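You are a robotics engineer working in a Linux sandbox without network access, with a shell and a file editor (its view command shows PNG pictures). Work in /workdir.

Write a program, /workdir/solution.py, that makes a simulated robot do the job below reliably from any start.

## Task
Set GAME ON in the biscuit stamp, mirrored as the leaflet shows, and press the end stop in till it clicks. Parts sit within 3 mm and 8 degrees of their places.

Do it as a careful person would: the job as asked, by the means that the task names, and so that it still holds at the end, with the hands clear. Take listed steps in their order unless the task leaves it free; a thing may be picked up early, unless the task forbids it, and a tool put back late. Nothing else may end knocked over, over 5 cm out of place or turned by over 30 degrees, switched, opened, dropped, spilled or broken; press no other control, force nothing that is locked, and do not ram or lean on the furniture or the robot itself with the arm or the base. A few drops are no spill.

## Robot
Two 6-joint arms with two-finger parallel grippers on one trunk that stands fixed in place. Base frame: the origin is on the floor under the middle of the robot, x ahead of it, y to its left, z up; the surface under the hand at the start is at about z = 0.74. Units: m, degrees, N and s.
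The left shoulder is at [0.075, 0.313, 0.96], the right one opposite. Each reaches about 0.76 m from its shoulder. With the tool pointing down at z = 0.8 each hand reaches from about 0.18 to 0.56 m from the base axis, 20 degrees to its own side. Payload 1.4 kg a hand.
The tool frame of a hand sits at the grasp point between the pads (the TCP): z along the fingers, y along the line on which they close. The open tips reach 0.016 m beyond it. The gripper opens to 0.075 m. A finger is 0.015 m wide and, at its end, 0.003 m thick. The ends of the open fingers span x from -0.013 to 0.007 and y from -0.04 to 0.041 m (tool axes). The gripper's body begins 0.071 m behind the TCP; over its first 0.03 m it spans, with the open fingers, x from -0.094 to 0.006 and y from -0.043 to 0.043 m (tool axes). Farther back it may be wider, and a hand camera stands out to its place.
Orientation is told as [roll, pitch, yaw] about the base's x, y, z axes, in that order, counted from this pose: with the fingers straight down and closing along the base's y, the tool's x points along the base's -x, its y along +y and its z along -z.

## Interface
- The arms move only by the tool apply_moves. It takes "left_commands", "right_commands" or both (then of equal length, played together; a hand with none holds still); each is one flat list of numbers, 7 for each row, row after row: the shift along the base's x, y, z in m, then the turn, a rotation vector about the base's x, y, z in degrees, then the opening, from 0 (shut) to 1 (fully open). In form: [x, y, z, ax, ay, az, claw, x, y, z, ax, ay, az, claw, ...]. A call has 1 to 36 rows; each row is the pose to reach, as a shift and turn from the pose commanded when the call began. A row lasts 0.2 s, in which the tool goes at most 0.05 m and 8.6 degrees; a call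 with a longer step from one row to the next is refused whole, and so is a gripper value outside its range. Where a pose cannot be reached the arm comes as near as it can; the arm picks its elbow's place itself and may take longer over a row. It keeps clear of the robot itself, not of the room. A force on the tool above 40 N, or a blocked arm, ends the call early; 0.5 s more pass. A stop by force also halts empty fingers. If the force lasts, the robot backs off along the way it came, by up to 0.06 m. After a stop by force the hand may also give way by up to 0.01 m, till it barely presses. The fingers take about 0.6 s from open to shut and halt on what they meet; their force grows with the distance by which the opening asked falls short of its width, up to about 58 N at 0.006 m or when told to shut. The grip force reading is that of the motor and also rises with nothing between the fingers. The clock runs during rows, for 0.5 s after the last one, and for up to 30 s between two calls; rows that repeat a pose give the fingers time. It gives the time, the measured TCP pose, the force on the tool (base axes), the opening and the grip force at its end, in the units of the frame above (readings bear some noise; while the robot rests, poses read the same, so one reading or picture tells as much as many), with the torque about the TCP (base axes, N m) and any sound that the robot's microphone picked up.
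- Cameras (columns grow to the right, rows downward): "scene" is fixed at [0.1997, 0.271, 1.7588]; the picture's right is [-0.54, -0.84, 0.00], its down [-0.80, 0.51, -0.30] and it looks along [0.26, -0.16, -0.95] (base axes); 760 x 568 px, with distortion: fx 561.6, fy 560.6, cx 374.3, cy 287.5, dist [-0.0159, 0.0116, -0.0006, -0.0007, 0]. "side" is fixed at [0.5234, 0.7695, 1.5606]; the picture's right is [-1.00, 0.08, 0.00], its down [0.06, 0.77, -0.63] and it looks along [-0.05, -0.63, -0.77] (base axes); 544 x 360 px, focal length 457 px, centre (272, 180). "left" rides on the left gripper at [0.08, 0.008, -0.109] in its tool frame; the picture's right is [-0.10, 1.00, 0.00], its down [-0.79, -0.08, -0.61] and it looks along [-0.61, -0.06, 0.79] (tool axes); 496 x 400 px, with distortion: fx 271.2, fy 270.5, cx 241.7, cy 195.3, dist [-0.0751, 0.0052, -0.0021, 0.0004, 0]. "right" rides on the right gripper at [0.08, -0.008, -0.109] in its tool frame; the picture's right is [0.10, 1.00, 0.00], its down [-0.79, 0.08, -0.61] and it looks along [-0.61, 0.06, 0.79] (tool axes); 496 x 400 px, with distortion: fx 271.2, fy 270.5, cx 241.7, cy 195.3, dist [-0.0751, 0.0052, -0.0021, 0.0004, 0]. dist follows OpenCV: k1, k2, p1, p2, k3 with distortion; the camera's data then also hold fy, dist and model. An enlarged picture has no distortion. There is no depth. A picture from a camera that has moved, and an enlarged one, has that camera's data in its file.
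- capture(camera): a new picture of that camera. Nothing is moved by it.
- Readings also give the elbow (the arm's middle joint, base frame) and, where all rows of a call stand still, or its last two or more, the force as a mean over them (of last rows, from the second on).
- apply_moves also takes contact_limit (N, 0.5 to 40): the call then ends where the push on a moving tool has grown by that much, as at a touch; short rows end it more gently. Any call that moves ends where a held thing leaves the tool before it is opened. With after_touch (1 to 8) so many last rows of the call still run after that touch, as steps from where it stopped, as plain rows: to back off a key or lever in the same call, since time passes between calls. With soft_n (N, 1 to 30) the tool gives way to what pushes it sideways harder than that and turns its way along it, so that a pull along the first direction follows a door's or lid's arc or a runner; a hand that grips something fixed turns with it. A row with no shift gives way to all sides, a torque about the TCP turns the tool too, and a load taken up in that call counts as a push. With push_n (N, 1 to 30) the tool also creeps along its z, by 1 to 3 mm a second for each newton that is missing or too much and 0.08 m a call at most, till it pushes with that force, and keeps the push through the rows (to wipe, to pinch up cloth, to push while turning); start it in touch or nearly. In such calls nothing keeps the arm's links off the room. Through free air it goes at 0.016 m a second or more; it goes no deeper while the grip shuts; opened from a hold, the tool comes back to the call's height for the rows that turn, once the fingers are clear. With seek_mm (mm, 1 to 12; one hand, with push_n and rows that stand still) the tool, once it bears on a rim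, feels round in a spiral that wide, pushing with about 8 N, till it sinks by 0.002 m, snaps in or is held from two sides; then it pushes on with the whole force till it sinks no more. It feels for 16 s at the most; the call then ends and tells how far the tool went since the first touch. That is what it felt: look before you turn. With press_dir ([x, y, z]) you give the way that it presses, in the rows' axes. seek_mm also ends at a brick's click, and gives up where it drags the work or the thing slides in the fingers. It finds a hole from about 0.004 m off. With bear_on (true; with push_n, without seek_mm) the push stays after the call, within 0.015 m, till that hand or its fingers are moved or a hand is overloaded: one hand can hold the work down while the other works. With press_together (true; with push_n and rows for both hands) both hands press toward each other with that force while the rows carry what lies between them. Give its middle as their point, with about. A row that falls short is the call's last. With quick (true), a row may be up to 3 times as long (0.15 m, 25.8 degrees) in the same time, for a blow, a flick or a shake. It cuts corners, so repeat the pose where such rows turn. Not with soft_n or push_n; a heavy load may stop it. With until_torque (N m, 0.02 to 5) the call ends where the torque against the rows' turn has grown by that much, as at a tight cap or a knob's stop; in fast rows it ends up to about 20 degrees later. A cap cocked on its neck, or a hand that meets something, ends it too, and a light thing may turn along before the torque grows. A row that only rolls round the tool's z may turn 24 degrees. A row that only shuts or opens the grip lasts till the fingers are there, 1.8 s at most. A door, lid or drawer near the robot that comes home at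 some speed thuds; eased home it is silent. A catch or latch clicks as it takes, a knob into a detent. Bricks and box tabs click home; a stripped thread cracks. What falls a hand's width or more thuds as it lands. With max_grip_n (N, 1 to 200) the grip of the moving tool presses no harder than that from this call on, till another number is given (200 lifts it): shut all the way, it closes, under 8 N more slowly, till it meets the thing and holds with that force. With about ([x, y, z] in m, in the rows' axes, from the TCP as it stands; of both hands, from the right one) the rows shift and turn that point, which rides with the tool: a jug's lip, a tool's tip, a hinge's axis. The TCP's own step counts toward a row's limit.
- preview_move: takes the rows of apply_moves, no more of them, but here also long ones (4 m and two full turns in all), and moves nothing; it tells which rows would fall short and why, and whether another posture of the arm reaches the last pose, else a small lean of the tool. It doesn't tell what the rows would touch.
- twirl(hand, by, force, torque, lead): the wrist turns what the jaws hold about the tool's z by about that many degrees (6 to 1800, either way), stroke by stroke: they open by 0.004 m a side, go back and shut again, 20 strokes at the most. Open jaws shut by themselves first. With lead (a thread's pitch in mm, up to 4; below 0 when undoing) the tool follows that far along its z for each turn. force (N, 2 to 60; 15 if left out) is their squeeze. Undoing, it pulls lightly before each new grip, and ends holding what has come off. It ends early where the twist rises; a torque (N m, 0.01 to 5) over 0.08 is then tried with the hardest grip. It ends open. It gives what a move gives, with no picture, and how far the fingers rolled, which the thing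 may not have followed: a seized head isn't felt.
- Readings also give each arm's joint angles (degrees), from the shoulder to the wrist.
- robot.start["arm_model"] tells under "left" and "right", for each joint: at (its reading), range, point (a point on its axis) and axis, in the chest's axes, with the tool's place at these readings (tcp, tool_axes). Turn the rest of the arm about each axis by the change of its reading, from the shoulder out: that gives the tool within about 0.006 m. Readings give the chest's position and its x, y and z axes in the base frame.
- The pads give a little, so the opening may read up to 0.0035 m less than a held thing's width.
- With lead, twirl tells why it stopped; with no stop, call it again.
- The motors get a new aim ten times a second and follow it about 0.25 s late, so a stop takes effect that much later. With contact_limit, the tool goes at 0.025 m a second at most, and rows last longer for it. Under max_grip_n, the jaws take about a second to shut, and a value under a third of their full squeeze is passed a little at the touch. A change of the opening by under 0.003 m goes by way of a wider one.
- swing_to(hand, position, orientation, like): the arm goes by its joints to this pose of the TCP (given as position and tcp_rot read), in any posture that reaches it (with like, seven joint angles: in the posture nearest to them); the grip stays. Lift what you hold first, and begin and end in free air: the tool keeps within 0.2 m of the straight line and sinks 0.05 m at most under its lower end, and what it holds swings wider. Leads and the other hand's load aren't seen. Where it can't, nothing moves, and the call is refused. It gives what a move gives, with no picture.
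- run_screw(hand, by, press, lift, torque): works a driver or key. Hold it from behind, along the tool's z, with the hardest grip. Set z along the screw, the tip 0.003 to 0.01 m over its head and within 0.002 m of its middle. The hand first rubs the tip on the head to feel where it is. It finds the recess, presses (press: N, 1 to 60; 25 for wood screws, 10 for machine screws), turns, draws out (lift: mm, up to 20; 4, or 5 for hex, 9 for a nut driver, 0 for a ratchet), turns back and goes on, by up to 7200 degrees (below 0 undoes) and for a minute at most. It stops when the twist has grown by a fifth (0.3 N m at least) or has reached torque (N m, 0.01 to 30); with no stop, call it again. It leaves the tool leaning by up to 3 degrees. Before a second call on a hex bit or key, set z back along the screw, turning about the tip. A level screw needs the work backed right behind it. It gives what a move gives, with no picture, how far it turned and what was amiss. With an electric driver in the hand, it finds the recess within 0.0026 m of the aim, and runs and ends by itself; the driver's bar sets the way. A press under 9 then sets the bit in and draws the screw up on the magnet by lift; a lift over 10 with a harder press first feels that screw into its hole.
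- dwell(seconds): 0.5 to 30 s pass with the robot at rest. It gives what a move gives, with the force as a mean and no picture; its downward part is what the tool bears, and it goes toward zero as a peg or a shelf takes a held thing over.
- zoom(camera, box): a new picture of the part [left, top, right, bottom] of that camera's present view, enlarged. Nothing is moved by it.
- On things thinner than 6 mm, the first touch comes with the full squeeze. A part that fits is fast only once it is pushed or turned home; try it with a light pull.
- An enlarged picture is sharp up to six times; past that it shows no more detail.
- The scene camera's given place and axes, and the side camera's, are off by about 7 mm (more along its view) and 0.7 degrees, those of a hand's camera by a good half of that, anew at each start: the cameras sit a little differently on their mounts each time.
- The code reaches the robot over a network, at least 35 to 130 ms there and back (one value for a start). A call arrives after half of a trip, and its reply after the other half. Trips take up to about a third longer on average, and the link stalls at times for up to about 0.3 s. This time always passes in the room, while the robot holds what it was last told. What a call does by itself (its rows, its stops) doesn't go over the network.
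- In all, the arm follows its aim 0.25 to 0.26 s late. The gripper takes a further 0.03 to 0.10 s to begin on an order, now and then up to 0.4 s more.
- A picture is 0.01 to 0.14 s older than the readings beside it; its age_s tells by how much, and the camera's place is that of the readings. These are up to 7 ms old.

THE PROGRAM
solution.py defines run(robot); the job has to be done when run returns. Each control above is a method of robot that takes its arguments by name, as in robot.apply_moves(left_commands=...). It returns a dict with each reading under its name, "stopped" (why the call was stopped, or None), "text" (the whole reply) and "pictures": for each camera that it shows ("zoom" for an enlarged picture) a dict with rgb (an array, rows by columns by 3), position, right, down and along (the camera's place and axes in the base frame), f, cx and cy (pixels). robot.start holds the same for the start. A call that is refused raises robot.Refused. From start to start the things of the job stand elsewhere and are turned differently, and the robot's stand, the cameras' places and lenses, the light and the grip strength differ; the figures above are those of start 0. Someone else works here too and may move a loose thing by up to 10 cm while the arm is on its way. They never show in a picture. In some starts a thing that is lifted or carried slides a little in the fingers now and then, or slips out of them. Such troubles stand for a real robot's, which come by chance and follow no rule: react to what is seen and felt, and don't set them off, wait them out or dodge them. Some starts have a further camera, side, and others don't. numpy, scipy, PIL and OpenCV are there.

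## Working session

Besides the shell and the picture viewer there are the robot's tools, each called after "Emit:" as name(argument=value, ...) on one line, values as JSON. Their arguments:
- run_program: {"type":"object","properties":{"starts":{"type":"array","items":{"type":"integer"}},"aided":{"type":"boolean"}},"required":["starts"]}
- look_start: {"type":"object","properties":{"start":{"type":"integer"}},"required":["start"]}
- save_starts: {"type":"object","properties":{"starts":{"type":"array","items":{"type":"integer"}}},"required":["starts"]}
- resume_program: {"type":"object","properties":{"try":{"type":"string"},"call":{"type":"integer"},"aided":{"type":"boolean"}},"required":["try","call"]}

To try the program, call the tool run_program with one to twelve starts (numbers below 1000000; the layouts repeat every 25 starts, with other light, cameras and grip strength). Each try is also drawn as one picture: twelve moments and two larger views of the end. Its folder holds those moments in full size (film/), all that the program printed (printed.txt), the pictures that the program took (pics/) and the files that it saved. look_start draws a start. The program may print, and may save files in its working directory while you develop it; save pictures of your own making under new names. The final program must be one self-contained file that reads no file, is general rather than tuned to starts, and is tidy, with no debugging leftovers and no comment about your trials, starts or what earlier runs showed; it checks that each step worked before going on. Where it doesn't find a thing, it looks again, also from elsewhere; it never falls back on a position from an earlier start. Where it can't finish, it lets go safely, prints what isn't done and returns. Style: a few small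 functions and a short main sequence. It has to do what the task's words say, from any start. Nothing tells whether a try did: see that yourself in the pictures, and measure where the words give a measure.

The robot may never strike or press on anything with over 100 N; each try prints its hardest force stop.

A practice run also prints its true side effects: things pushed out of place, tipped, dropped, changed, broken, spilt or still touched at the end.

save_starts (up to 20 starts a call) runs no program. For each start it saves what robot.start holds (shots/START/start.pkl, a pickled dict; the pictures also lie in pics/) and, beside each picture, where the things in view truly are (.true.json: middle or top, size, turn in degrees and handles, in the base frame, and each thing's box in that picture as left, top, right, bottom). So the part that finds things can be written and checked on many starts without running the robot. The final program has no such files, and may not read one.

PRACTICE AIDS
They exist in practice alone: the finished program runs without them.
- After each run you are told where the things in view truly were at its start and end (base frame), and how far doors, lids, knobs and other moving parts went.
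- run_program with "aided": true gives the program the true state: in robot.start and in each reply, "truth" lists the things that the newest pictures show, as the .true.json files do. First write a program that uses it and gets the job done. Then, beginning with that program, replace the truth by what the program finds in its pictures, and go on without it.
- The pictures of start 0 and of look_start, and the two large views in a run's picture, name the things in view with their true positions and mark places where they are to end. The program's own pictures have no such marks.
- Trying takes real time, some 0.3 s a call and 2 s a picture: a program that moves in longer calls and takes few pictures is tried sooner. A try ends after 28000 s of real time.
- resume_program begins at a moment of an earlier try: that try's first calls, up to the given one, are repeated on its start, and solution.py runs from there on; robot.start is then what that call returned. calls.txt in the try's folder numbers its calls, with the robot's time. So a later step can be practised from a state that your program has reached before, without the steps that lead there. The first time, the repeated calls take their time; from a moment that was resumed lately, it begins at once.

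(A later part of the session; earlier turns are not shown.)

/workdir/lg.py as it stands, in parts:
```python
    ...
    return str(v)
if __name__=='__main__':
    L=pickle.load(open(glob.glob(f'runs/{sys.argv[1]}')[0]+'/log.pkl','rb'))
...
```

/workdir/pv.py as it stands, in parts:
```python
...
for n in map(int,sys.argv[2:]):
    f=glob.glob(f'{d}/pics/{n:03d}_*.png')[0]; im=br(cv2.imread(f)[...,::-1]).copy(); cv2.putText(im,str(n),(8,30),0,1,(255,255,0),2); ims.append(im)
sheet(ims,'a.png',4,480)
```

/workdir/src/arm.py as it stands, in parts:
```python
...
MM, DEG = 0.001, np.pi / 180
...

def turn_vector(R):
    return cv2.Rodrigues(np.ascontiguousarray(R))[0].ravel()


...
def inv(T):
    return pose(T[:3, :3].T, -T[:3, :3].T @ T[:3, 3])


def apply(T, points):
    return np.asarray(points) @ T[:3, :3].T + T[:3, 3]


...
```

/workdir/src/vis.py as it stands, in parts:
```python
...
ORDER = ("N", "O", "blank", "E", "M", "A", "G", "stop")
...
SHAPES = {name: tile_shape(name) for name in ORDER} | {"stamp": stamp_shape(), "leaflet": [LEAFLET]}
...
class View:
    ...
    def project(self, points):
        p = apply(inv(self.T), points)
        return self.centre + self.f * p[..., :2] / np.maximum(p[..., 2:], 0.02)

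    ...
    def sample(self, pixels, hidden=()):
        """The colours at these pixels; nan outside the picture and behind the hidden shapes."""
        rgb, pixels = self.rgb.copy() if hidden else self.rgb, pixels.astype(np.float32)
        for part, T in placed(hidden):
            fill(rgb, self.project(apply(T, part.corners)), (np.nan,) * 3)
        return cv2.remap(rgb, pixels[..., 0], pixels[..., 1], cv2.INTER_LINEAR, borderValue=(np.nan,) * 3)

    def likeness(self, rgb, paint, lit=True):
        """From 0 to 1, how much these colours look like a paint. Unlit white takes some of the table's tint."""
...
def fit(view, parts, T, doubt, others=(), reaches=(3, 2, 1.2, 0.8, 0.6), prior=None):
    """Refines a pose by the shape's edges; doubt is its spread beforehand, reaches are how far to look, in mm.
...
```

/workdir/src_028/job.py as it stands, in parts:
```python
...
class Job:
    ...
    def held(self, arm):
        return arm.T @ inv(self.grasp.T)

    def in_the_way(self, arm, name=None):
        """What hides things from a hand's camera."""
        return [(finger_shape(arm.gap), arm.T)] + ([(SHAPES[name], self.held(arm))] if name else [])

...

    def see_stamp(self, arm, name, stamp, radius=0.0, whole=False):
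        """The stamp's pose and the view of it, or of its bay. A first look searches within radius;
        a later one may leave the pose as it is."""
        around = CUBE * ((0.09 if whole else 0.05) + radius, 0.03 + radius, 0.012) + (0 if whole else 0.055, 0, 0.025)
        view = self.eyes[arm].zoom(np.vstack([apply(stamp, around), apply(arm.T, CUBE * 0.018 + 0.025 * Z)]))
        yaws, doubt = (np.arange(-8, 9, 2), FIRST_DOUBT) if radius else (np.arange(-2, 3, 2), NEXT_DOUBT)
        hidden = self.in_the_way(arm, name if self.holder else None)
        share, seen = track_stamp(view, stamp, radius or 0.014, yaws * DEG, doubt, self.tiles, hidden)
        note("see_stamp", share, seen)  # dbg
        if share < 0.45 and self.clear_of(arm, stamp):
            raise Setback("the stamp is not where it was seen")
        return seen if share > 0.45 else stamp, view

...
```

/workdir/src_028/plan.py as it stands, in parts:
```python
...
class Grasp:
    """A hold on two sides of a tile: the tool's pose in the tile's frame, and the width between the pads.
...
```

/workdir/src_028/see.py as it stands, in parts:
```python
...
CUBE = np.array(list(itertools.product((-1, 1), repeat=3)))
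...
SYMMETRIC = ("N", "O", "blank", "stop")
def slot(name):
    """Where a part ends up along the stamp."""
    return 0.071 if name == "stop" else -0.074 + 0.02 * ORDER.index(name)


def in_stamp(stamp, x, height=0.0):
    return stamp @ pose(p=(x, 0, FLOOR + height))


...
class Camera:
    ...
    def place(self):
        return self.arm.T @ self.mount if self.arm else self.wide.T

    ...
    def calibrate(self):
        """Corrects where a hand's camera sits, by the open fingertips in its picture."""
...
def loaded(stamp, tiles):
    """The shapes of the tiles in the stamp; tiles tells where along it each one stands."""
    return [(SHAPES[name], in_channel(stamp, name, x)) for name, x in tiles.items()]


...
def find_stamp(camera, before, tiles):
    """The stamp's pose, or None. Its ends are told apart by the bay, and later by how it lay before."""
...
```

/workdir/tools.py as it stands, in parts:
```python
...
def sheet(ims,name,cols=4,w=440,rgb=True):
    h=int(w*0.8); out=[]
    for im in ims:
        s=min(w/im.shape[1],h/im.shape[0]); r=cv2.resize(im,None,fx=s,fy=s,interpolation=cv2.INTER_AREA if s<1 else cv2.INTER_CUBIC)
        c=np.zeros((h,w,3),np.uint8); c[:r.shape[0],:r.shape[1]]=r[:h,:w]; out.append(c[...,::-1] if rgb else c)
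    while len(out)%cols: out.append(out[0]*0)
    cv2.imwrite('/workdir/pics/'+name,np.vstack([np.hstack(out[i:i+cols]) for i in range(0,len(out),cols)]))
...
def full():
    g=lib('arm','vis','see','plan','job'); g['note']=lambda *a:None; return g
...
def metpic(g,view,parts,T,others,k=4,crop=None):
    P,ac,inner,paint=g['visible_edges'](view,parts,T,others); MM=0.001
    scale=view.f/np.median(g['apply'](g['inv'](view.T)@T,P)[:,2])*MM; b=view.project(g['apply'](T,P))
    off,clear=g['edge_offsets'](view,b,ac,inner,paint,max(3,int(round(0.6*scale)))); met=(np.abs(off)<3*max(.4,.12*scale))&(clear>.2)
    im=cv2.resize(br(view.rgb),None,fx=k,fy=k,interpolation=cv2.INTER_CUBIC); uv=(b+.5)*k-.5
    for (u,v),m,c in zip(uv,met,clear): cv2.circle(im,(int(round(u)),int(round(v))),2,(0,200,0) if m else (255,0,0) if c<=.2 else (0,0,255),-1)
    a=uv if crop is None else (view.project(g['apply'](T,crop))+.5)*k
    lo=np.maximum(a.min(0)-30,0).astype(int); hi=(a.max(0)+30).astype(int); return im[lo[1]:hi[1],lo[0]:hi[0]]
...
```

View /workdir/pics/a.png

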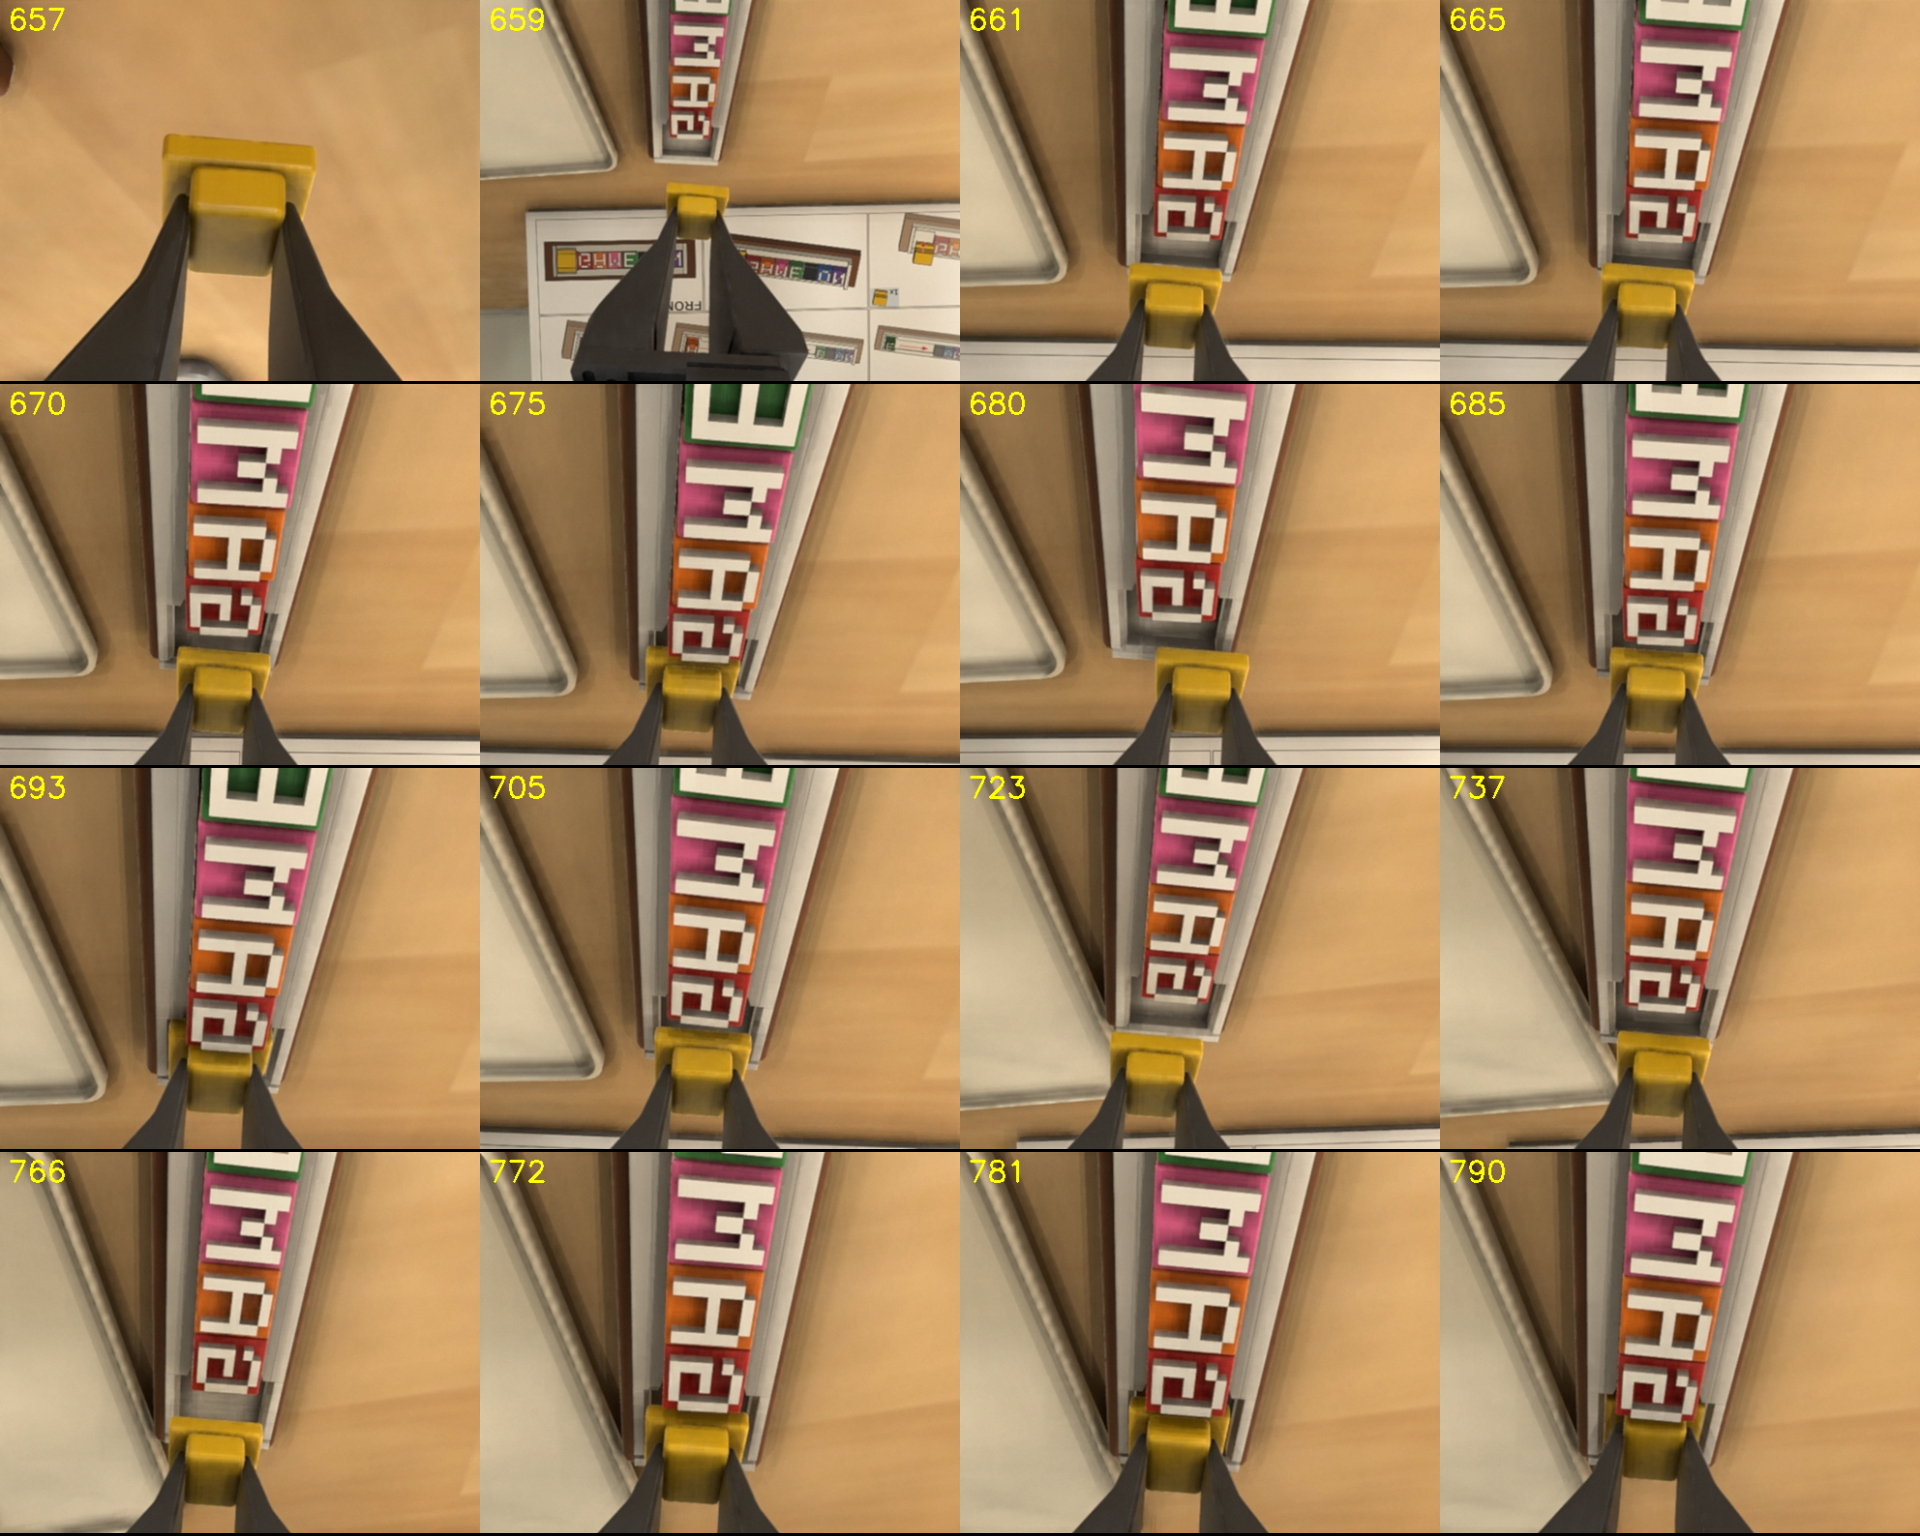

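Emit:
save_starts(starts=[217,220,213,221,228,219])

```text
shots/217: start.pkl, pics/000_scene.true.json, pics/000_right.true.json, pics/000_left.true.json, pics/000_side.true.json
shots/220: start.pkl, pics/000_scene.true.json, pics/000_right.true.json, pics/000_left.true.json, pics/000_side.true.json
shots/213: start.pkl, pics/000_scene.true.json, pics/000_right.true.json, pics/000_left.true.json, pics/000_side.true.json
shots/221: start.pkl, pics/000_scene.true.json, pics/000_right.true.json, pics/000_left.true.json, pics/000_side.true.json
shots/228: start.pkl, pics/000_scene.true.json, pics/000_right.true.json, pics/000_left.true.json, pics/000_side.true.json
shots/219: start.pkl, pics/000_scene.true.json, pics/000_right.true.json, pics/000_left.true.json, pics/000_side.true.json
```

```bash
cd /workdir && ls shots/217 shots/217/pics; cat runs/034_start217/pics/011_scene.json; echo; cat runs/034_start217/pics/013_zoom.json; echo; sed -n '/^def track_stamp/,/^def bay_ahead/p' src/see.py; ls runs/029_start203/pics | wc -l; ls runs/027_start150 runs/025_start42
```

```text
shots/217:
pics
start.pkl

shots/217/pics:
000_left.json
000_left.png
000_left.true.json
000_right.json
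000_right.png
000_right.true.json
000_scene.json
000_scene.png
000_scene.true.json
000_side.json
000_side.png
000_side.true.json
{"position": [0.2865, 0.3476, 1.7413], "right": [-0.9485, -0.3168, 0.0], "down": [-0.297, 0.8892, -0.3481], "along": [0.1103, -0.3302, -0.9374], "f": 580.1, "cx": 374.3, "cy": 287.5, "fy": 579.1, "dist": [-0.0159, 0.0116, -0.0006, -0.0007, 0], "model": "radial", "age_s": 0.053}
{"position": [0.2865, 0.3476, 1.7413], "right": [-0.9485, -0.3168, 0.0], "down": [-0.297, 0.8892, -0.3481], "along": [0.1103, -0.3302, -0.9374], "f": 3462.3, "cx": 513.1, "cy": 583.1, "age_s": 0.047}
def track_stamp(view, guess, radius, yaws, doubt, tiles, hidden=()):
    """The best fit of the stamp within a radius and some turns of a guess."""
    def refine(T, *stages):
        prior = T
        for reaches in stages:
            share, T = fit(view, SHAPES["stamp"], T, doubt, [*loaded(T, tiles), *hidden], reaches, prior)
        return share - min(0.02 * (difference(T, guess)[2] / doubt[2]) ** 2, 0.2), T

    best = refine(guess, (3, 2, 1.2, 0.8, 0.6))
    if best[0] < 0.8:
        riders = [([box((-10, 10), (-11, 11), (7, 19), name)], in_stamp(pose(), x)) for name, x in tiles.items()]
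        _, T = search(view, SHAPES["stamp"], guess, radius, yaws, 1.5 * MM, riders, hidden)
        for x in (0, -7, 7, -14, 14):
            if best[0] < 0.77:
                best = max(best, refine(T @ pose(p=x * MM * X), (7, 5, 4, 3), (2, 1.2, 0.8, 0.6)), key=first)
    return best


def bay_ahead(view, stamp):
168
runs/025_start42:
calls.txt
film.png
log.pkl
printed.txt
solution.py

runs/027_start150:
calls.txt
film.png
log.pkl
printed.txt
solution.py
```

```bash
cd /workdir && python3 - <<'E'
import os
print([s for s in (228,211,212,213,214,215,216,217,218,219,220,221) if not os.path.exists(f'shots/{s}')])
E
cat > ds.py <<'E'
"""rebuilds the insertion sequences of a final-build run from its pictures"""
from tools import *
import sys
def load(d,n):
    f=glob.glob(f'{d}/pics/{n:03d}_*.png')[0]; p=json.load(open(f[:-4]+'.json')); p['rgb']=cv2.imread(f)[...,::-1].copy(); return p
class F:
    def __init__(s,d,st): s.d=d; s.start=pickle.load(open(f'shots/{st}/start.pkl','rb'))
    def zoom(s,**k): return {'pictures':{'zoom':load(s.d,s.n)}}
    def capture(s,camera): return {'pictures':{camera:load(s.d,s.n)}}
class Off:
    def __init__(s,g,run,mounts=None):
        s.g=g; s.d=glob.glob('runs/'+run)[0]; s.r=F(s.d,int(s.d.split('start')[1])); s.job=g['Job'](s.r)
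        s.nom={a:s.job.eyes[a].mount.copy() for a in s.job.arms}
        if mounts:
            for a,m in zip(s.job.arms,mounts): s.job.eyes[a].mount=m
    def put(s,arm,n):
        g=s.g; p=load(s.d,n); s.r.n=n
        arm.T=g['pose'](g['turn'](g['turn_vector'](np.array([p[k] for k in('right','down','along')]).T)),p['position'])@g['inv'](s.nom[arm])
    def view(s,arm,n): s.put(arm,n); return s.job.eyes[arm].zoom(np.eye(3))
if __name__=='__main__':
  g=full(); globals().update({k:v for k,v in g.items() if not k.startswith('__') and k!='run'})
  for run in sys.argv[1:]:
    o=Off(g,run); job=o.job
    fs=sorted((int(os.path.basename(f).split('_')[0]),os.path.basename(f)[:-5].split('_')[1],json.load(open(f))) for f in glob.glob(o.d+'/pics/*.json') if '/000_' not in f)
    k=0
    for arm in job.arms:
        while True:
            o.put(arm,fs[k][0]); k+=1
            if job.eyes[arm].calibrate(): break
    segs=[]; cur=None
    for i,(n,kind,p) in enumerate(fs[k:],k):
        if kind=='scene': cur=dict(cap=n,z=fs[i+1][0] if fs[i+1][1]=='zoom' else None,pics=[]); segs.append(cur)
        elif p['position'][2]<1.2 and kind=='zoom': cur['pics'].append((n,p['f']))
    out=[]; stamp=None; hold=None; cam=job.fixed[0]; name='N'
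    for sg in segs:
        if not sg['pics']: continue
        pics=[n for n,f in sg['pics']]; got=None
        for j,n in enumerate(pics[:5]):
            best=(0,)
            for arm in job.arms:
                view=o.view(arm,n)
                px=view.project(apply(arm.T,np.array([[(x,y,0.012) for x in(-.002,0,.002)] for y in(-.006,0,.006)])+(0.01,0,0.006)))
                for nm in ORDER[ORDER.index(name):][:2]:
                    if view.likeness(view.sample(px),nm).mean()<0.25: continue
                    tilt=np.arctan2(-arm.T[2,0],-arm.T[2,2])
                    for q in range(2 if nm in SYMMETRIC else 4):
                        gr=Grasp(nm,q,tilt); arm.gap=gr.width-0.0005
                        sh,T=fit(view,SHAPES[nm],arm.T@inv(gr.T),np.repeat([.001,.01],3),job.in_the_way(arm))
                        if sh>best[0]: gr.T=inv(T)@arm.T; best=(sh,arm,nm,gr)
            if best[0]>0.55 and (j>=2 or hold and j==0): got=(j,best); break
        if not got: hold=None; continue
        j,(sh,arm,name,gr)=got
        if j: hold=(arm,gr); pics=pics[j+1:]
        else: arm,gr=hold
        if len(pics)<2: continue
        tiles={t:slot(t) for t in ORDER[:ORDER.index(name)]}
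        o.r.n=sg['cap']; cam.capture(); o.r.n=sg['z']; s2=find_stamp(cam,stamp,tiles)
        if s2 is None: o.r.n+=1; s2=find_stamp(cam,stamp,tiles)
        stamp=s2
        out.append(dict(run=run,arm=job.arms.index(arm),name=name,tiles=tiles,T=gr.T,quarter=int(gr.endwise),stamp=stamp,pics=pics,mounts=[job.eyes[a].mount for a in job.arms]))
        o.put(arm,pics[1]); print(run,arm.hand,name,'%.2f'%sh,(apply(inv(stamp),job.eyes[arm].place()[:3,3])*1000).round(),pics,flush=True)
    pickle.dump(out,open(f'ds_{run}.pkl','wb'))
E
(python3 ds.py 034_start217 034_start221 034_start228 > o1.txt 2>&1 & python3 ds.py 034_start220 034_start213 034_start219 > o2.txt 2>&1; wait); cat o1.txt o2.txt | sed 's/034_start//'
```

```text
[211, 212, 214, 215, 216, 218]
217 right N 0.93 [-73.  -6.  98.] [70, 72, 78]
217 right N 0.93 [-77.  -2.  98.] [87, 89, 95]
217 right N 0.81 [-68.  -4. 110.] [127, 129, 133, 137, 142]
217 right N 0.80 [-67.  -2. 115.] [151, 154, 159, 162, 166]
217 right O 0.89 [-74.  -3. 100.] [260, 262, 265, 269]
217 right O 0.87 [-79.  -1.  99.] [276, 278, 283, 288, 292, 296, 300]
217 right O 0.81 [-71.  -5. 112.] [330, 332, 336]
217 right O 0.78 [-71.  -4. 113.] [344, 346, 351]
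217 left O 0.86 [-73.  16.  86.] [384, 387, 392, 395, 398, 402, 406, 410, 412]
217 left O 0.88 [-75.  17.  87.] [420, 422]
217 right O 0.72 [-70.  -6. 115.] [450, 452, 456]
217 right O 0.74 [-73.  -3. 108.] [465, 467]
217 left O 0.91 [-73.  20.  86.] [498, 500]
217 left O 0.86 [-77.  18.  80.] [508, 510, 515, 519, 523]
221 right N 0.82 [162.  21. 157.] [32, 35, 37, 40, 44, 46]
221 right O 0.72 [ 74. -82. 156.] [116, 118, 121, 124, 129, 133, 138, 142, 146, 151, 155, 160, 164]
221 right O 0.75 [ 73. -80. 158.] [174, 176, 179, 183, 186, 189, 193]
221 right blank 0.79 [170.  17. 149.] [278, 280, 282, 286, 291]
221 right E 0.89 [198.  21.  98.] [352, 354]
221 right E 0.89 [168.  22. 150.] [387, 389, 394, 397, 400]
221 right M 0.73 [165.  20. 160.] [473, 475, 481, 484, 489]
221 right A 0.61 [162.  19. 156.] [568, 570, 575, 578, 582]
221 right G 0.91 [163.  19. 158.] [636, 638, 643, 648]
221 right stop 0.73 [176.  22. 155.] [696, 698, 702, 706, 710, 713, 718]
Traceback (most recent call last):
  File "/workdir/ds.py", line 61, in <module>
    o.put(arm,pics[1]); print(run,arm.hand,name,'%.2f'%sh,(apply(inv(stamp),job.eyes[arm].place()[:3,3])*1000).round(),pics,flush=True)
                                                                 ~~~^^^^^^^
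  File "lib", line 29, in inv
TypeError: 'NoneType' object is not subscriptable
220 right N 0.69 [-76. -12. 121.] [45, 48, 50, 53, 58, 63]
220 right O 0.57 [-72. -14. 136.] [132, 134, 139, 144, 147, 149, 155]
220 right blank 0.59 [-72. -13. 129.] [246, 248, 254, 257, 261]
220 right E 0.67 [-70. -14. 132.] [347, 349, 351, 354, 358]
220 right M 0.65 [-71. -14. 134.] [417, 419, 423, 427, 430, 434]
220 right A 0.58 [-64. -15. 124.] [495, 499, 503]
220 right G 0.56 [-67. -15. 124.] [574, 576, 579, 584]
220 right stop 0.64 [-58. -14. 150.] [659, 661, 665, 670, 675, 680, 685, 689, 693, 697, 701, 705, 710]
220 right stop 0.64 [-67. -18. 146.] [721, 723, 727, 732, 737]
220 right stop 0.89 [-41. -18. 168.] [764, 766, 768, 772, 774, 778, 781, 785, 790]
213 right N 0.75 [-39. -10. 148.] [30, 32, 38, 41, 46]
213 right O 0.83 [-39. -11. 154.] [118, 120, 123, 125, 127, 132]
213 right blank 0.77 [-48.  -8. 138.] [203, 205, 210, 213, 218]
213 right E 0.95 [ 73.  89. 170.] [278, 280, 282, 285, 290]
213 right M 0.85 [-26. -10. 162.] [373, 375, 381, 383, 387]
213 right A 0.57 [-36.  -8. 155.] [444, 446, 449, 451, 454]
213 right G 0.79 [-29.  -9. 161.] [534, 536, 539, 542, 546, 551, 553, 557, 559, 562]
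213 right stop 0.66 [-42.  -8. 146.] [634, 636, 639, 642, 645, 648]
219 left N 0.85 [-19.  -1. 164.] [31, 33, 36, 38, 41]
219 left O 0.84 [ -9.  -1. 155.] [113, 119, 122]
219 left blank 0.73 [-16.  -0. 162.] [221, 223, 229, 234]
219 left E 0.80 [-20.  -2. 159.] [332, 334, 336, 339, 341]
219 left M 0.68 [  87. -112.  162.] [397, 399, 404]
219 left M 0.93 [-18.  -4. 156.] [432, 434, 440, 443, 446, 449]
219 left A 0.62 [-18.  -3. 161.] [534, 536, 541, 544]
219 left G 0.89 [ -5.  -3. 176.] [599, 601, 604, 606, 611]
219 left stop 0.92 [-11.  -4. 168.] [662, 664, 668, 672, 674, 679]
```

```bash
cd /workdir && cat > ch.py <<'E'
from ds import *
import time
g=full(); globals().update({k:v for k,v in g.items() if not k.startswith('__') and k!='run'})
notes=[]; g['note']=lambda *a:notes.append(a)
def chain(sq,o,show=(),ims=None):
    job=o.job; arm=job.arms[sq['arm']]; name=sq['name']; gr=Grasp(name,sq['quarter'],0); gr.T=sq['T'].copy(); arm.gap=gr.width-.0005
    job.holder,job.grasp,job.tiles=arm,gr,dict(sq['tiles']); stamp=sq['stamp']; txt=[]; ref=None
    for i,n in enumerate(sq['pics']):
        o.put(arm,n); notes.clear(); flag=''
        try: stamp,view=job.see_stamp(arm,name,stamp,0.035*(i==0))
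        except Setback: flag='!'; view=o.view(arm,n)
        sh,seen=[x for x in notes if x[0]=='see_stamp'][0][1:3]
        ref=seen if ref is None else ref
        d=apply(inv(ref),in_stamp(seen,.071)[:3,3])/MM-(71,0,17); h=apply(inv(seen),job.held(arm)[:3,3])/MM-(71,0,17)
        txt.append('%d%s %.2f d(%.0f,%.0f) h(%.0f,%.0f)'%(n,flag,sh,d[0],d[2],h[0],h[2]))
        if n in show:
            im=metpic(g,view,SHAPES['stamp'],seen,[*loaded(seen,job.tiles),*job.in_the_way(arm,name)],crop=CUBE*(.03,.024,.004)+(.065,0,.02)).copy(); cv2.putText(im,str(n),(5,30),0,1,(255,255,0),2); ims.append(im)
    print(sq['run'][-3:],name,' | '.join(txt),flush=True)
if __name__=='__main__':
    show=[int(a) for a in sys.argv[2:]]; ims=[]
    for r in sys.argv[1].split(','):
        S=pickle.load(open(f'ds_034_start{r}.pkl','rb')); o=Off(g,S[0]['run'],S[0]['mounts'])
        for sq in S:
            if not show or set(show)&set(sq['pics']): chain(sq,o,show,ims)
    if ims: sheet(ims,'a.png',3,640)
E
(python3 ch.py 217,221 > o1.txt 2>&1 & python3 ch.py 220,213,219 > o2.txt 2>&1; wait); cat o1.txt o2.txt
```

```text
217 N 70 0.63 d(0,0) h(-2,55) | 72 0.66 d(-0,0) h(1,19) | 78! 0.41 d(12,1) h(-15,9)
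217 N 87 0.69 d(-0,-0) h(4,56) | 89 0.56 d(2,1) h(-2,18) | 95 0.39 d(-16,1) h(17,9)
217 N 127 0.94 d(0,0) h(-3,55) | 129 0.69 d(-20,0) h(19,14) | 133 0.34 d(-21,1) h(17,8) | 137 0.29 d(-20,1) h(19,7) | 142 0.48 d(-22,2) h(26,9)
217 N 151 0.93 d(-0,0) h(3,58) | 154 0.77 d(-4,0) h(6,21) | 159 0.70 d(-19,1) h(21,12) | 162 0.20 d(1,1) h(-1,7) | 166 0.44 d(2,0) h(0,0)
217 O 260 0.61 d(0,0) h(-3,54) | 262 0.74 d(4,0) h(-4,22) | 265 0.70 d(-15,0) h(19,11) | 269! 0.33 d(-29,2) h(13,10)
217 O 276 0.70 d(0,-0) h(2,55) | 278 0.77 d(1,0) h(-3,21) | 283 0.69 d(-15,1) h(17,12) | 288! 0.41 d(-12,2) h(-6,8) | 292! 0.36 d(-31,2) h(15,10) | 296! 0.42 d(-11,-0) h(-27,14) | 300 0.86 d(-5,-1) h(-47,10)
217 O 330 0.94 d(-0,0) h(-4,54) | 332 0.69 d(1,0) h(-4,18) | 336! 0.42 d(-16,1) h(17,11)
217 O 344 0.94 d(0,0) h(1,54) | 346 0.71 d(-9,1) h(9,19) | 351! 0.45 d(2,1) h(-2,12)
217 O 384 0.61 d(0,0) h(5,47) | 387 0.64 d(-4,3) h(5,16) | 392 0.70 d(-19,2) h(15,12) | 395 0.61 d(-37,4) h(18,11) | 398 0.69 d(-54,4) h(17,11) | 402 0.66 d(-74,4) h(20,11) | 406 0.67 d(-96,6) h(22,10) | 410 0.65 d(-113,7) h(17,12) | 412! 0.11 d(-111,8) h(-2,9)
217 O 420 0.85 d(-0,0) h(4,53) | 422 0.46 d(-2,1) h(1,18)
217 O 450 0.94 d(-0,0) h(-2,53) | 452 0.68 d(-5,-0) h(3,22) | 456! 0.40 d(-16,0) h(17,10)
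217 O 465 0.94 d(0,0) h(1,56) | 467! 0.43 d(-13,1) h(11,15)
217 O 498 0.64 d(0,-0) h(-0,53) | 500 0.51 d(19,1) h(-18,23)
217 O 508 0.80 d(-0,0) h(6,56) | 510 0.74 d(-2,1) h(2,17) | 515 0.71 d(-23,1) h(20,11) | 519 0.31 d(-18,5) h(-10,1) | 523 0.35 d(-41,2) h(17,1)
221 N 32 0.92 d(0,-0) h(-3,54) | 35 0.93 d(-1,0) h(1,22) | 37 0.96 d(-1,0) h(1,12) | 40 0.93 d(-1,0) h(1,5) | 44 0.96 d(-1,0) h(-0,5) | 46 0.94 d(-1,-0) h(1,1)
221 O 116 0.92 d(-0,0) h(-4,50) | 118 0.90 d(-0,0) h(1,19) | 121 0.91 d(-0,1) h(0,12) | 124 0.93 d(-0,1) h(1,7) | 129 0.93 d(-0,1) h(1,7) | 133 0.91 d(-0,1) h(1,7) | 138 0.93 d(-0,1) h(1,7) | 142 0.91 d(-0,1) h(1,7) | 146 0.93 d(-0,1) h(1,7) | 151 0.91 d(-0,1) h(1,7) | 155 0.93 d(-0,1) h(1,7) | 160 0.93 d(-0,1) h(1,7) | 164 0.93 d(-0,1) h(1,7)
221 O 174 0.91 d(-0,0) h(3,55) | 176 0.93 d(-1,0) h(2,22) | 179 0.90 d(-1,0) h(0,13) | 183 0.89 d(-1,0) h(0,12) | 186 0.90 d(-1,0) h(-0,12) | 189 0.92 d(-0,-0) h(-0,5) | 193 0.92 d(-1,0) h(-0,4)
221 blank 278 0.80 d(-0,0) h(-4,50) | 280 0.91 d(0,-1) h(-1,22) | 282 0.93 d(-0,-1) h(1,10) | 286 0.93 d(-0,-0) h(0,9) | 291 0.94 d(-1,-1) h(1,2)
221 E 352 0.88 d(-0,0) h(-1,43) | 354 0.73 d(0,-1) h(-1,24)
221 E 387 0.69 d(-0,0) h(-0,54) | 389 0.94 d(1,-0) h(-1,21) | 394 0.91 d(1,-0) h(0,13) | 397 0.94 d(1,-0) h(1,6) | 400 0.92 d(1,0) h(0,3)
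221 M 473 0.90 d(-0,0) h(-5,45) | 475 0.90 d(-0,-1) h(2,25) | 481 0.94 d(-3,0) h(3,11) | 484 0.92 d(-3,-0) h(1,9) | 489 0.92 d(-3,-1) h(0,2)
221 A 568 0.93 d(0,0) h(-5,50) | 570 0.89 d(-1,0) h(1,20) | 575 0.91 d(-0,0) h(0,13) | 578 0.92 d(-1,0) h(1,6) | 582 0.92 d(-1,1) h(1,2)
221 G 636 0.93 d(0,-0) h(-5,43) | 638 0.78 d(-0,-1) h(2,24) | 643 0.91 d(-1,-0) h(1,7) | 648 0.89 d(-1,-0) h(0,2)
221 stop 696 0.77 d(-0,0) h(3,53) | 698 0.89 d(2,-0) h(5,29) | 702 0.90 d(2,1) h(7,9) | 706 0.94 d(2,1) h(1,13) | 710 0.95 d(2,2) h(0,13) | 713 0.92 d(2,1) h(1,9) | 718 0.94 d(2,1) h(-0,2)
220 N 45 0.95 d(0,0) h(-12,48) | 48 0.94 d(3,1) h(-2,21) | 50 0.97 d(3,1) h(0,12) | 53 0.77 d(3,1) h(-0,8) | 58 0.98 d(3,2) h(-1,9) | 63 0.98 d(3,1) h(-1,2)
220 O 132 0.94 d(0,0) h(-3,50) | 134 0.70 d(-13,-0) h(10,23) | 139 0.98 d(2,-0) h(-0,11) | 144 0.97 d(2,0) h(1,11) | 147 0.94 d(2,-0) h(3,10) | 149 0.98 d(3,1) h(0,9) | 155 0.95 d(3,-0) h(-0,1)
220 blank 246 0.94 d(0,0) h(-5,56) | 248 0.95 d(2,1) h(-0,21) | 254 0.91 d(2,1) h(-0,12) | 257 0.99 d(2,1) h(0,8) | 261 0.92 d(3,1) h(-0,1)
220 E 347 0.94 d(-0,0) h(-1,53) | 349 0.94 d(2,0) h(-3,20) | 351 0.97 d(3,0) h(1,12) | 354 0.91 d(3,1) h(2,7) | 358 0.88 d(3,1) h(1,1)
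220 M 417 0.94 d(-0,0) h(-8,50) | 419 0.59 d(-13,1) h(12,22) | 423 0.97 d(2,1) h(-1,12) | 427 0.91 d(2,1) h(-1,12) | 430 0.98 d(2,1) h(-0,8) | 434 0.95 d(2,1) h(-1,2)
220 A 495 0.75 d(0,-0) h(-1,25) | 499 0.68 d(1,-0) h(1,9) | 503 0.79 d(1,0) h(-1,-0)
220 G 574 0.83 d(0,0) h(-2,24) | 576 0.96 d(0,0) h(1,12) | 579 0.98 d(0,0) h(1,7) | 584 0.78 d(14,0) h(-13,1)
220 stop 659 0.91 d(-0,0) h(-5,53) | 661 0.81 d(3,1) h(1,27) | 665 0.78 d(3,2) h(4,23) | 670 0.54 d(4,2) h(9,14) | 675 0.91 d(7,2) h(3,9) | 680 0.83 d(3,2) h(13,15) | 685 0.89 d(1,2) h(7,13) | 689 0.78 d(2,3) h(6,9) | 693 0.92 d(4,3) h(-3,7) | 697 0.67 d(1,3) h(7,11) | 701 0.92 d(1,3) h(-1,11) | 705 0.85 d(-0,3) h(3,15) | 710 0.75 d(-2,1) h(1,9)
220 stop 721 0.97 d(0,0) h(-6,53) | 723 0.66 d(1,1) h(1,30) | 727 0.87 d(1,1) h(7,33) | 732 0.47 d(2,2) h(7,18) | 737! 0.38 d(2,2) h(9,18)
220 stop 764 0.80 d(0,0) h(-5,48) | 766 0.71 d(1,1) h(3,25) | 768 0.88 d(2,1) h(5,11) | 772 0.81 d(1,1) h(2,11) | 774 0.83 d(2,1) h(13,11) | 778 0.95 d(1,1) h(4,11) | 781 0.75 d(0,1) h(3,5) | 785 0.79 d(0,2) h(1,4) | 790 0.72 d(1,2) h(1,-0)
213 N 30 0.95 d(0,-0) h(-7,50) | 32 0.89 d(2,0) h(-6,16) | 38 0.98 d(1,-0) h(2,11) | 41 0.82 d(2,0) h(-1,5) | 46 0.90 d(2,-0) h(-0,1)
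213 O 118 0.97 d(0,-0) h(-8,50) | 120 0.97 d(0,-1) h(-6,21) | 123 0.97 d(-0,-1) h(1,13) | 125 0.96 d(-0,-1) h(-0,12) | 127 0.95 d(-0,-1) h(-1,7) | 132 0.91 d(-0,-1) h(-1,2)
213 blank 203 0.97 d(-0,0) h(-3,55) | 205 0.89 d(1,-0) h(-2,19) | 210 0.97 d(0,-0) h(1,9) | 213 0.99 d(1,-0) h(-0,5) | 218 0.82 d(1,-1) h(2,2)
213 E 278 0.74 d(0,0) h(-2,53) | 280 0.92 d(1,1) h(-3,21) | 282 0.95 d(1,1) h(1,12) | 285 0.93 d(0,1) h(-1,8) | 290 0.95 d(1,1) h(-1,1)
213 M 373 0.94 d(0,0) h(-1,51) | 375 0.95 d(2,0) h(-1,21) | 381 0.96 d(1,-0) h(1,11) | 383 0.97 d(1,0) h(0,8) | 387 0.90 d(2,0) h(0,1)
213 A 444 0.94 d(0,0) h(-3,48) | 446 0.89 d(1,0) h(-3,22) | 449 0.97 d(1,0) h(0,12) | 451 0.88 d(1,0) h(-0,7) | 454 0.77 d(2,0) h(-0,1)
213 G 534 0.93 d(-0,0) h(0,53) | 536 0.93 d(1,0) h(-3,20) | 539 0.94 d(1,0) h(1,12) | 542 0.81 d(1,-0) h(3,7) | 546 0.77 d(8,0) h(-8,5) | 551 0.87 d(5,0) h(3,5) | 553 0.77 d(10,0) h(-4,5) | 557 0.91 d(6,-0) h(3,5) | 559 0.85 d(6,0) h(0,5) | 562 0.71 d(11,-0) h(-4,1)
213 stop 634 0.96 d(0,-0) h(-3,50) | 636 0.77 d(1,-0) h(4,28) | 639 0.89 d(1,-1) h(6,13) | 642 0.95 d(1,-1) h(0,12) | 645 0.96 d(1,-0) h(1,9) | 648 0.98 d(1,-1) h(-1,3)
219 N 31 0.89 d(-0,-0) h(5,49) | 33 0.95 d(-0,0) h(-1,23) | 36 0.87 d(-0,-1) h(-0,14) | 38 0.86 d(0,-1) h(0,11) | 41 0.84 d(0,-1) h(-1,1)
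219 O 113 0.83 d(0,0) h(-0,20) | 119 0.90 d(0,1) h(1,8) | 122 0.76 d(-0,2) h(1,2)
219 blank 221 0.82 d(0,0) h(2,58) | 223 0.95 d(0,0) h(2,23) | 229 0.81 d(-1,2) h(-0,9) | 234 0.85 d(5,2) h(-6,3)
219 E 332 0.88 d(0,-0) h(5,52) | 334 0.95 d(0,-0) h(-1,20) | 336 0.82 d(1,-0) h(-0,12) | 339 0.78 d(0,-0) h(0,5) | 341 0.84 d(1,-0) h(0,1)
219 M 397 0.92 d(-0,0) h(3,56) | 399 0.89 d(-3,-0) h(2,21) | 404 0.95 d(-3,1) h(0,11)
219 M 432 0.95 d(0,0) h(1,53) | 434 0.83 d(2,2) h(-1,14) | 440 0.96 d(1,0) h(0,11) | 443 0.92 d(2,1) h(-0,11) | 446 0.79 d(2,1) h(0,4) | 449 0.88 d(10,0) h(-7,1)
219 A 534 0.80 d(0,-0) h(5,53) | 536 0.95 d(1,0) h(0,22) | 541 0.89 d(0,2) h(-0,9) | 544 0.82 d(0,2) h(0,3)
219 G 599 0.84 d(-0,0) h(1,46) | 601 0.82 d(-3,0) h(2,23) | 604 0.81 d(-3,0) h(1,12) | 606 0.79 d(-3,0) h(0,8) | 611 0.67 d(-3,0) h(1,3)
219 stop 662 0.93 d(-0,0) h(3,51) | 664 0.83 d(3,1) h(5,28) | 668 0.90 d(3,2) h(6,12) | 672 0.79 d(2,2) h(1,13) | 674 0.75 d(2,2) h(1,7) | 679 0.78 d(3,2) h(-1,2)
```

```bash
cd /workdir && python3 ch.py 217 70 72 129 159 166 392 332 154 500 >/dev/null
```

```text
(no output)
```

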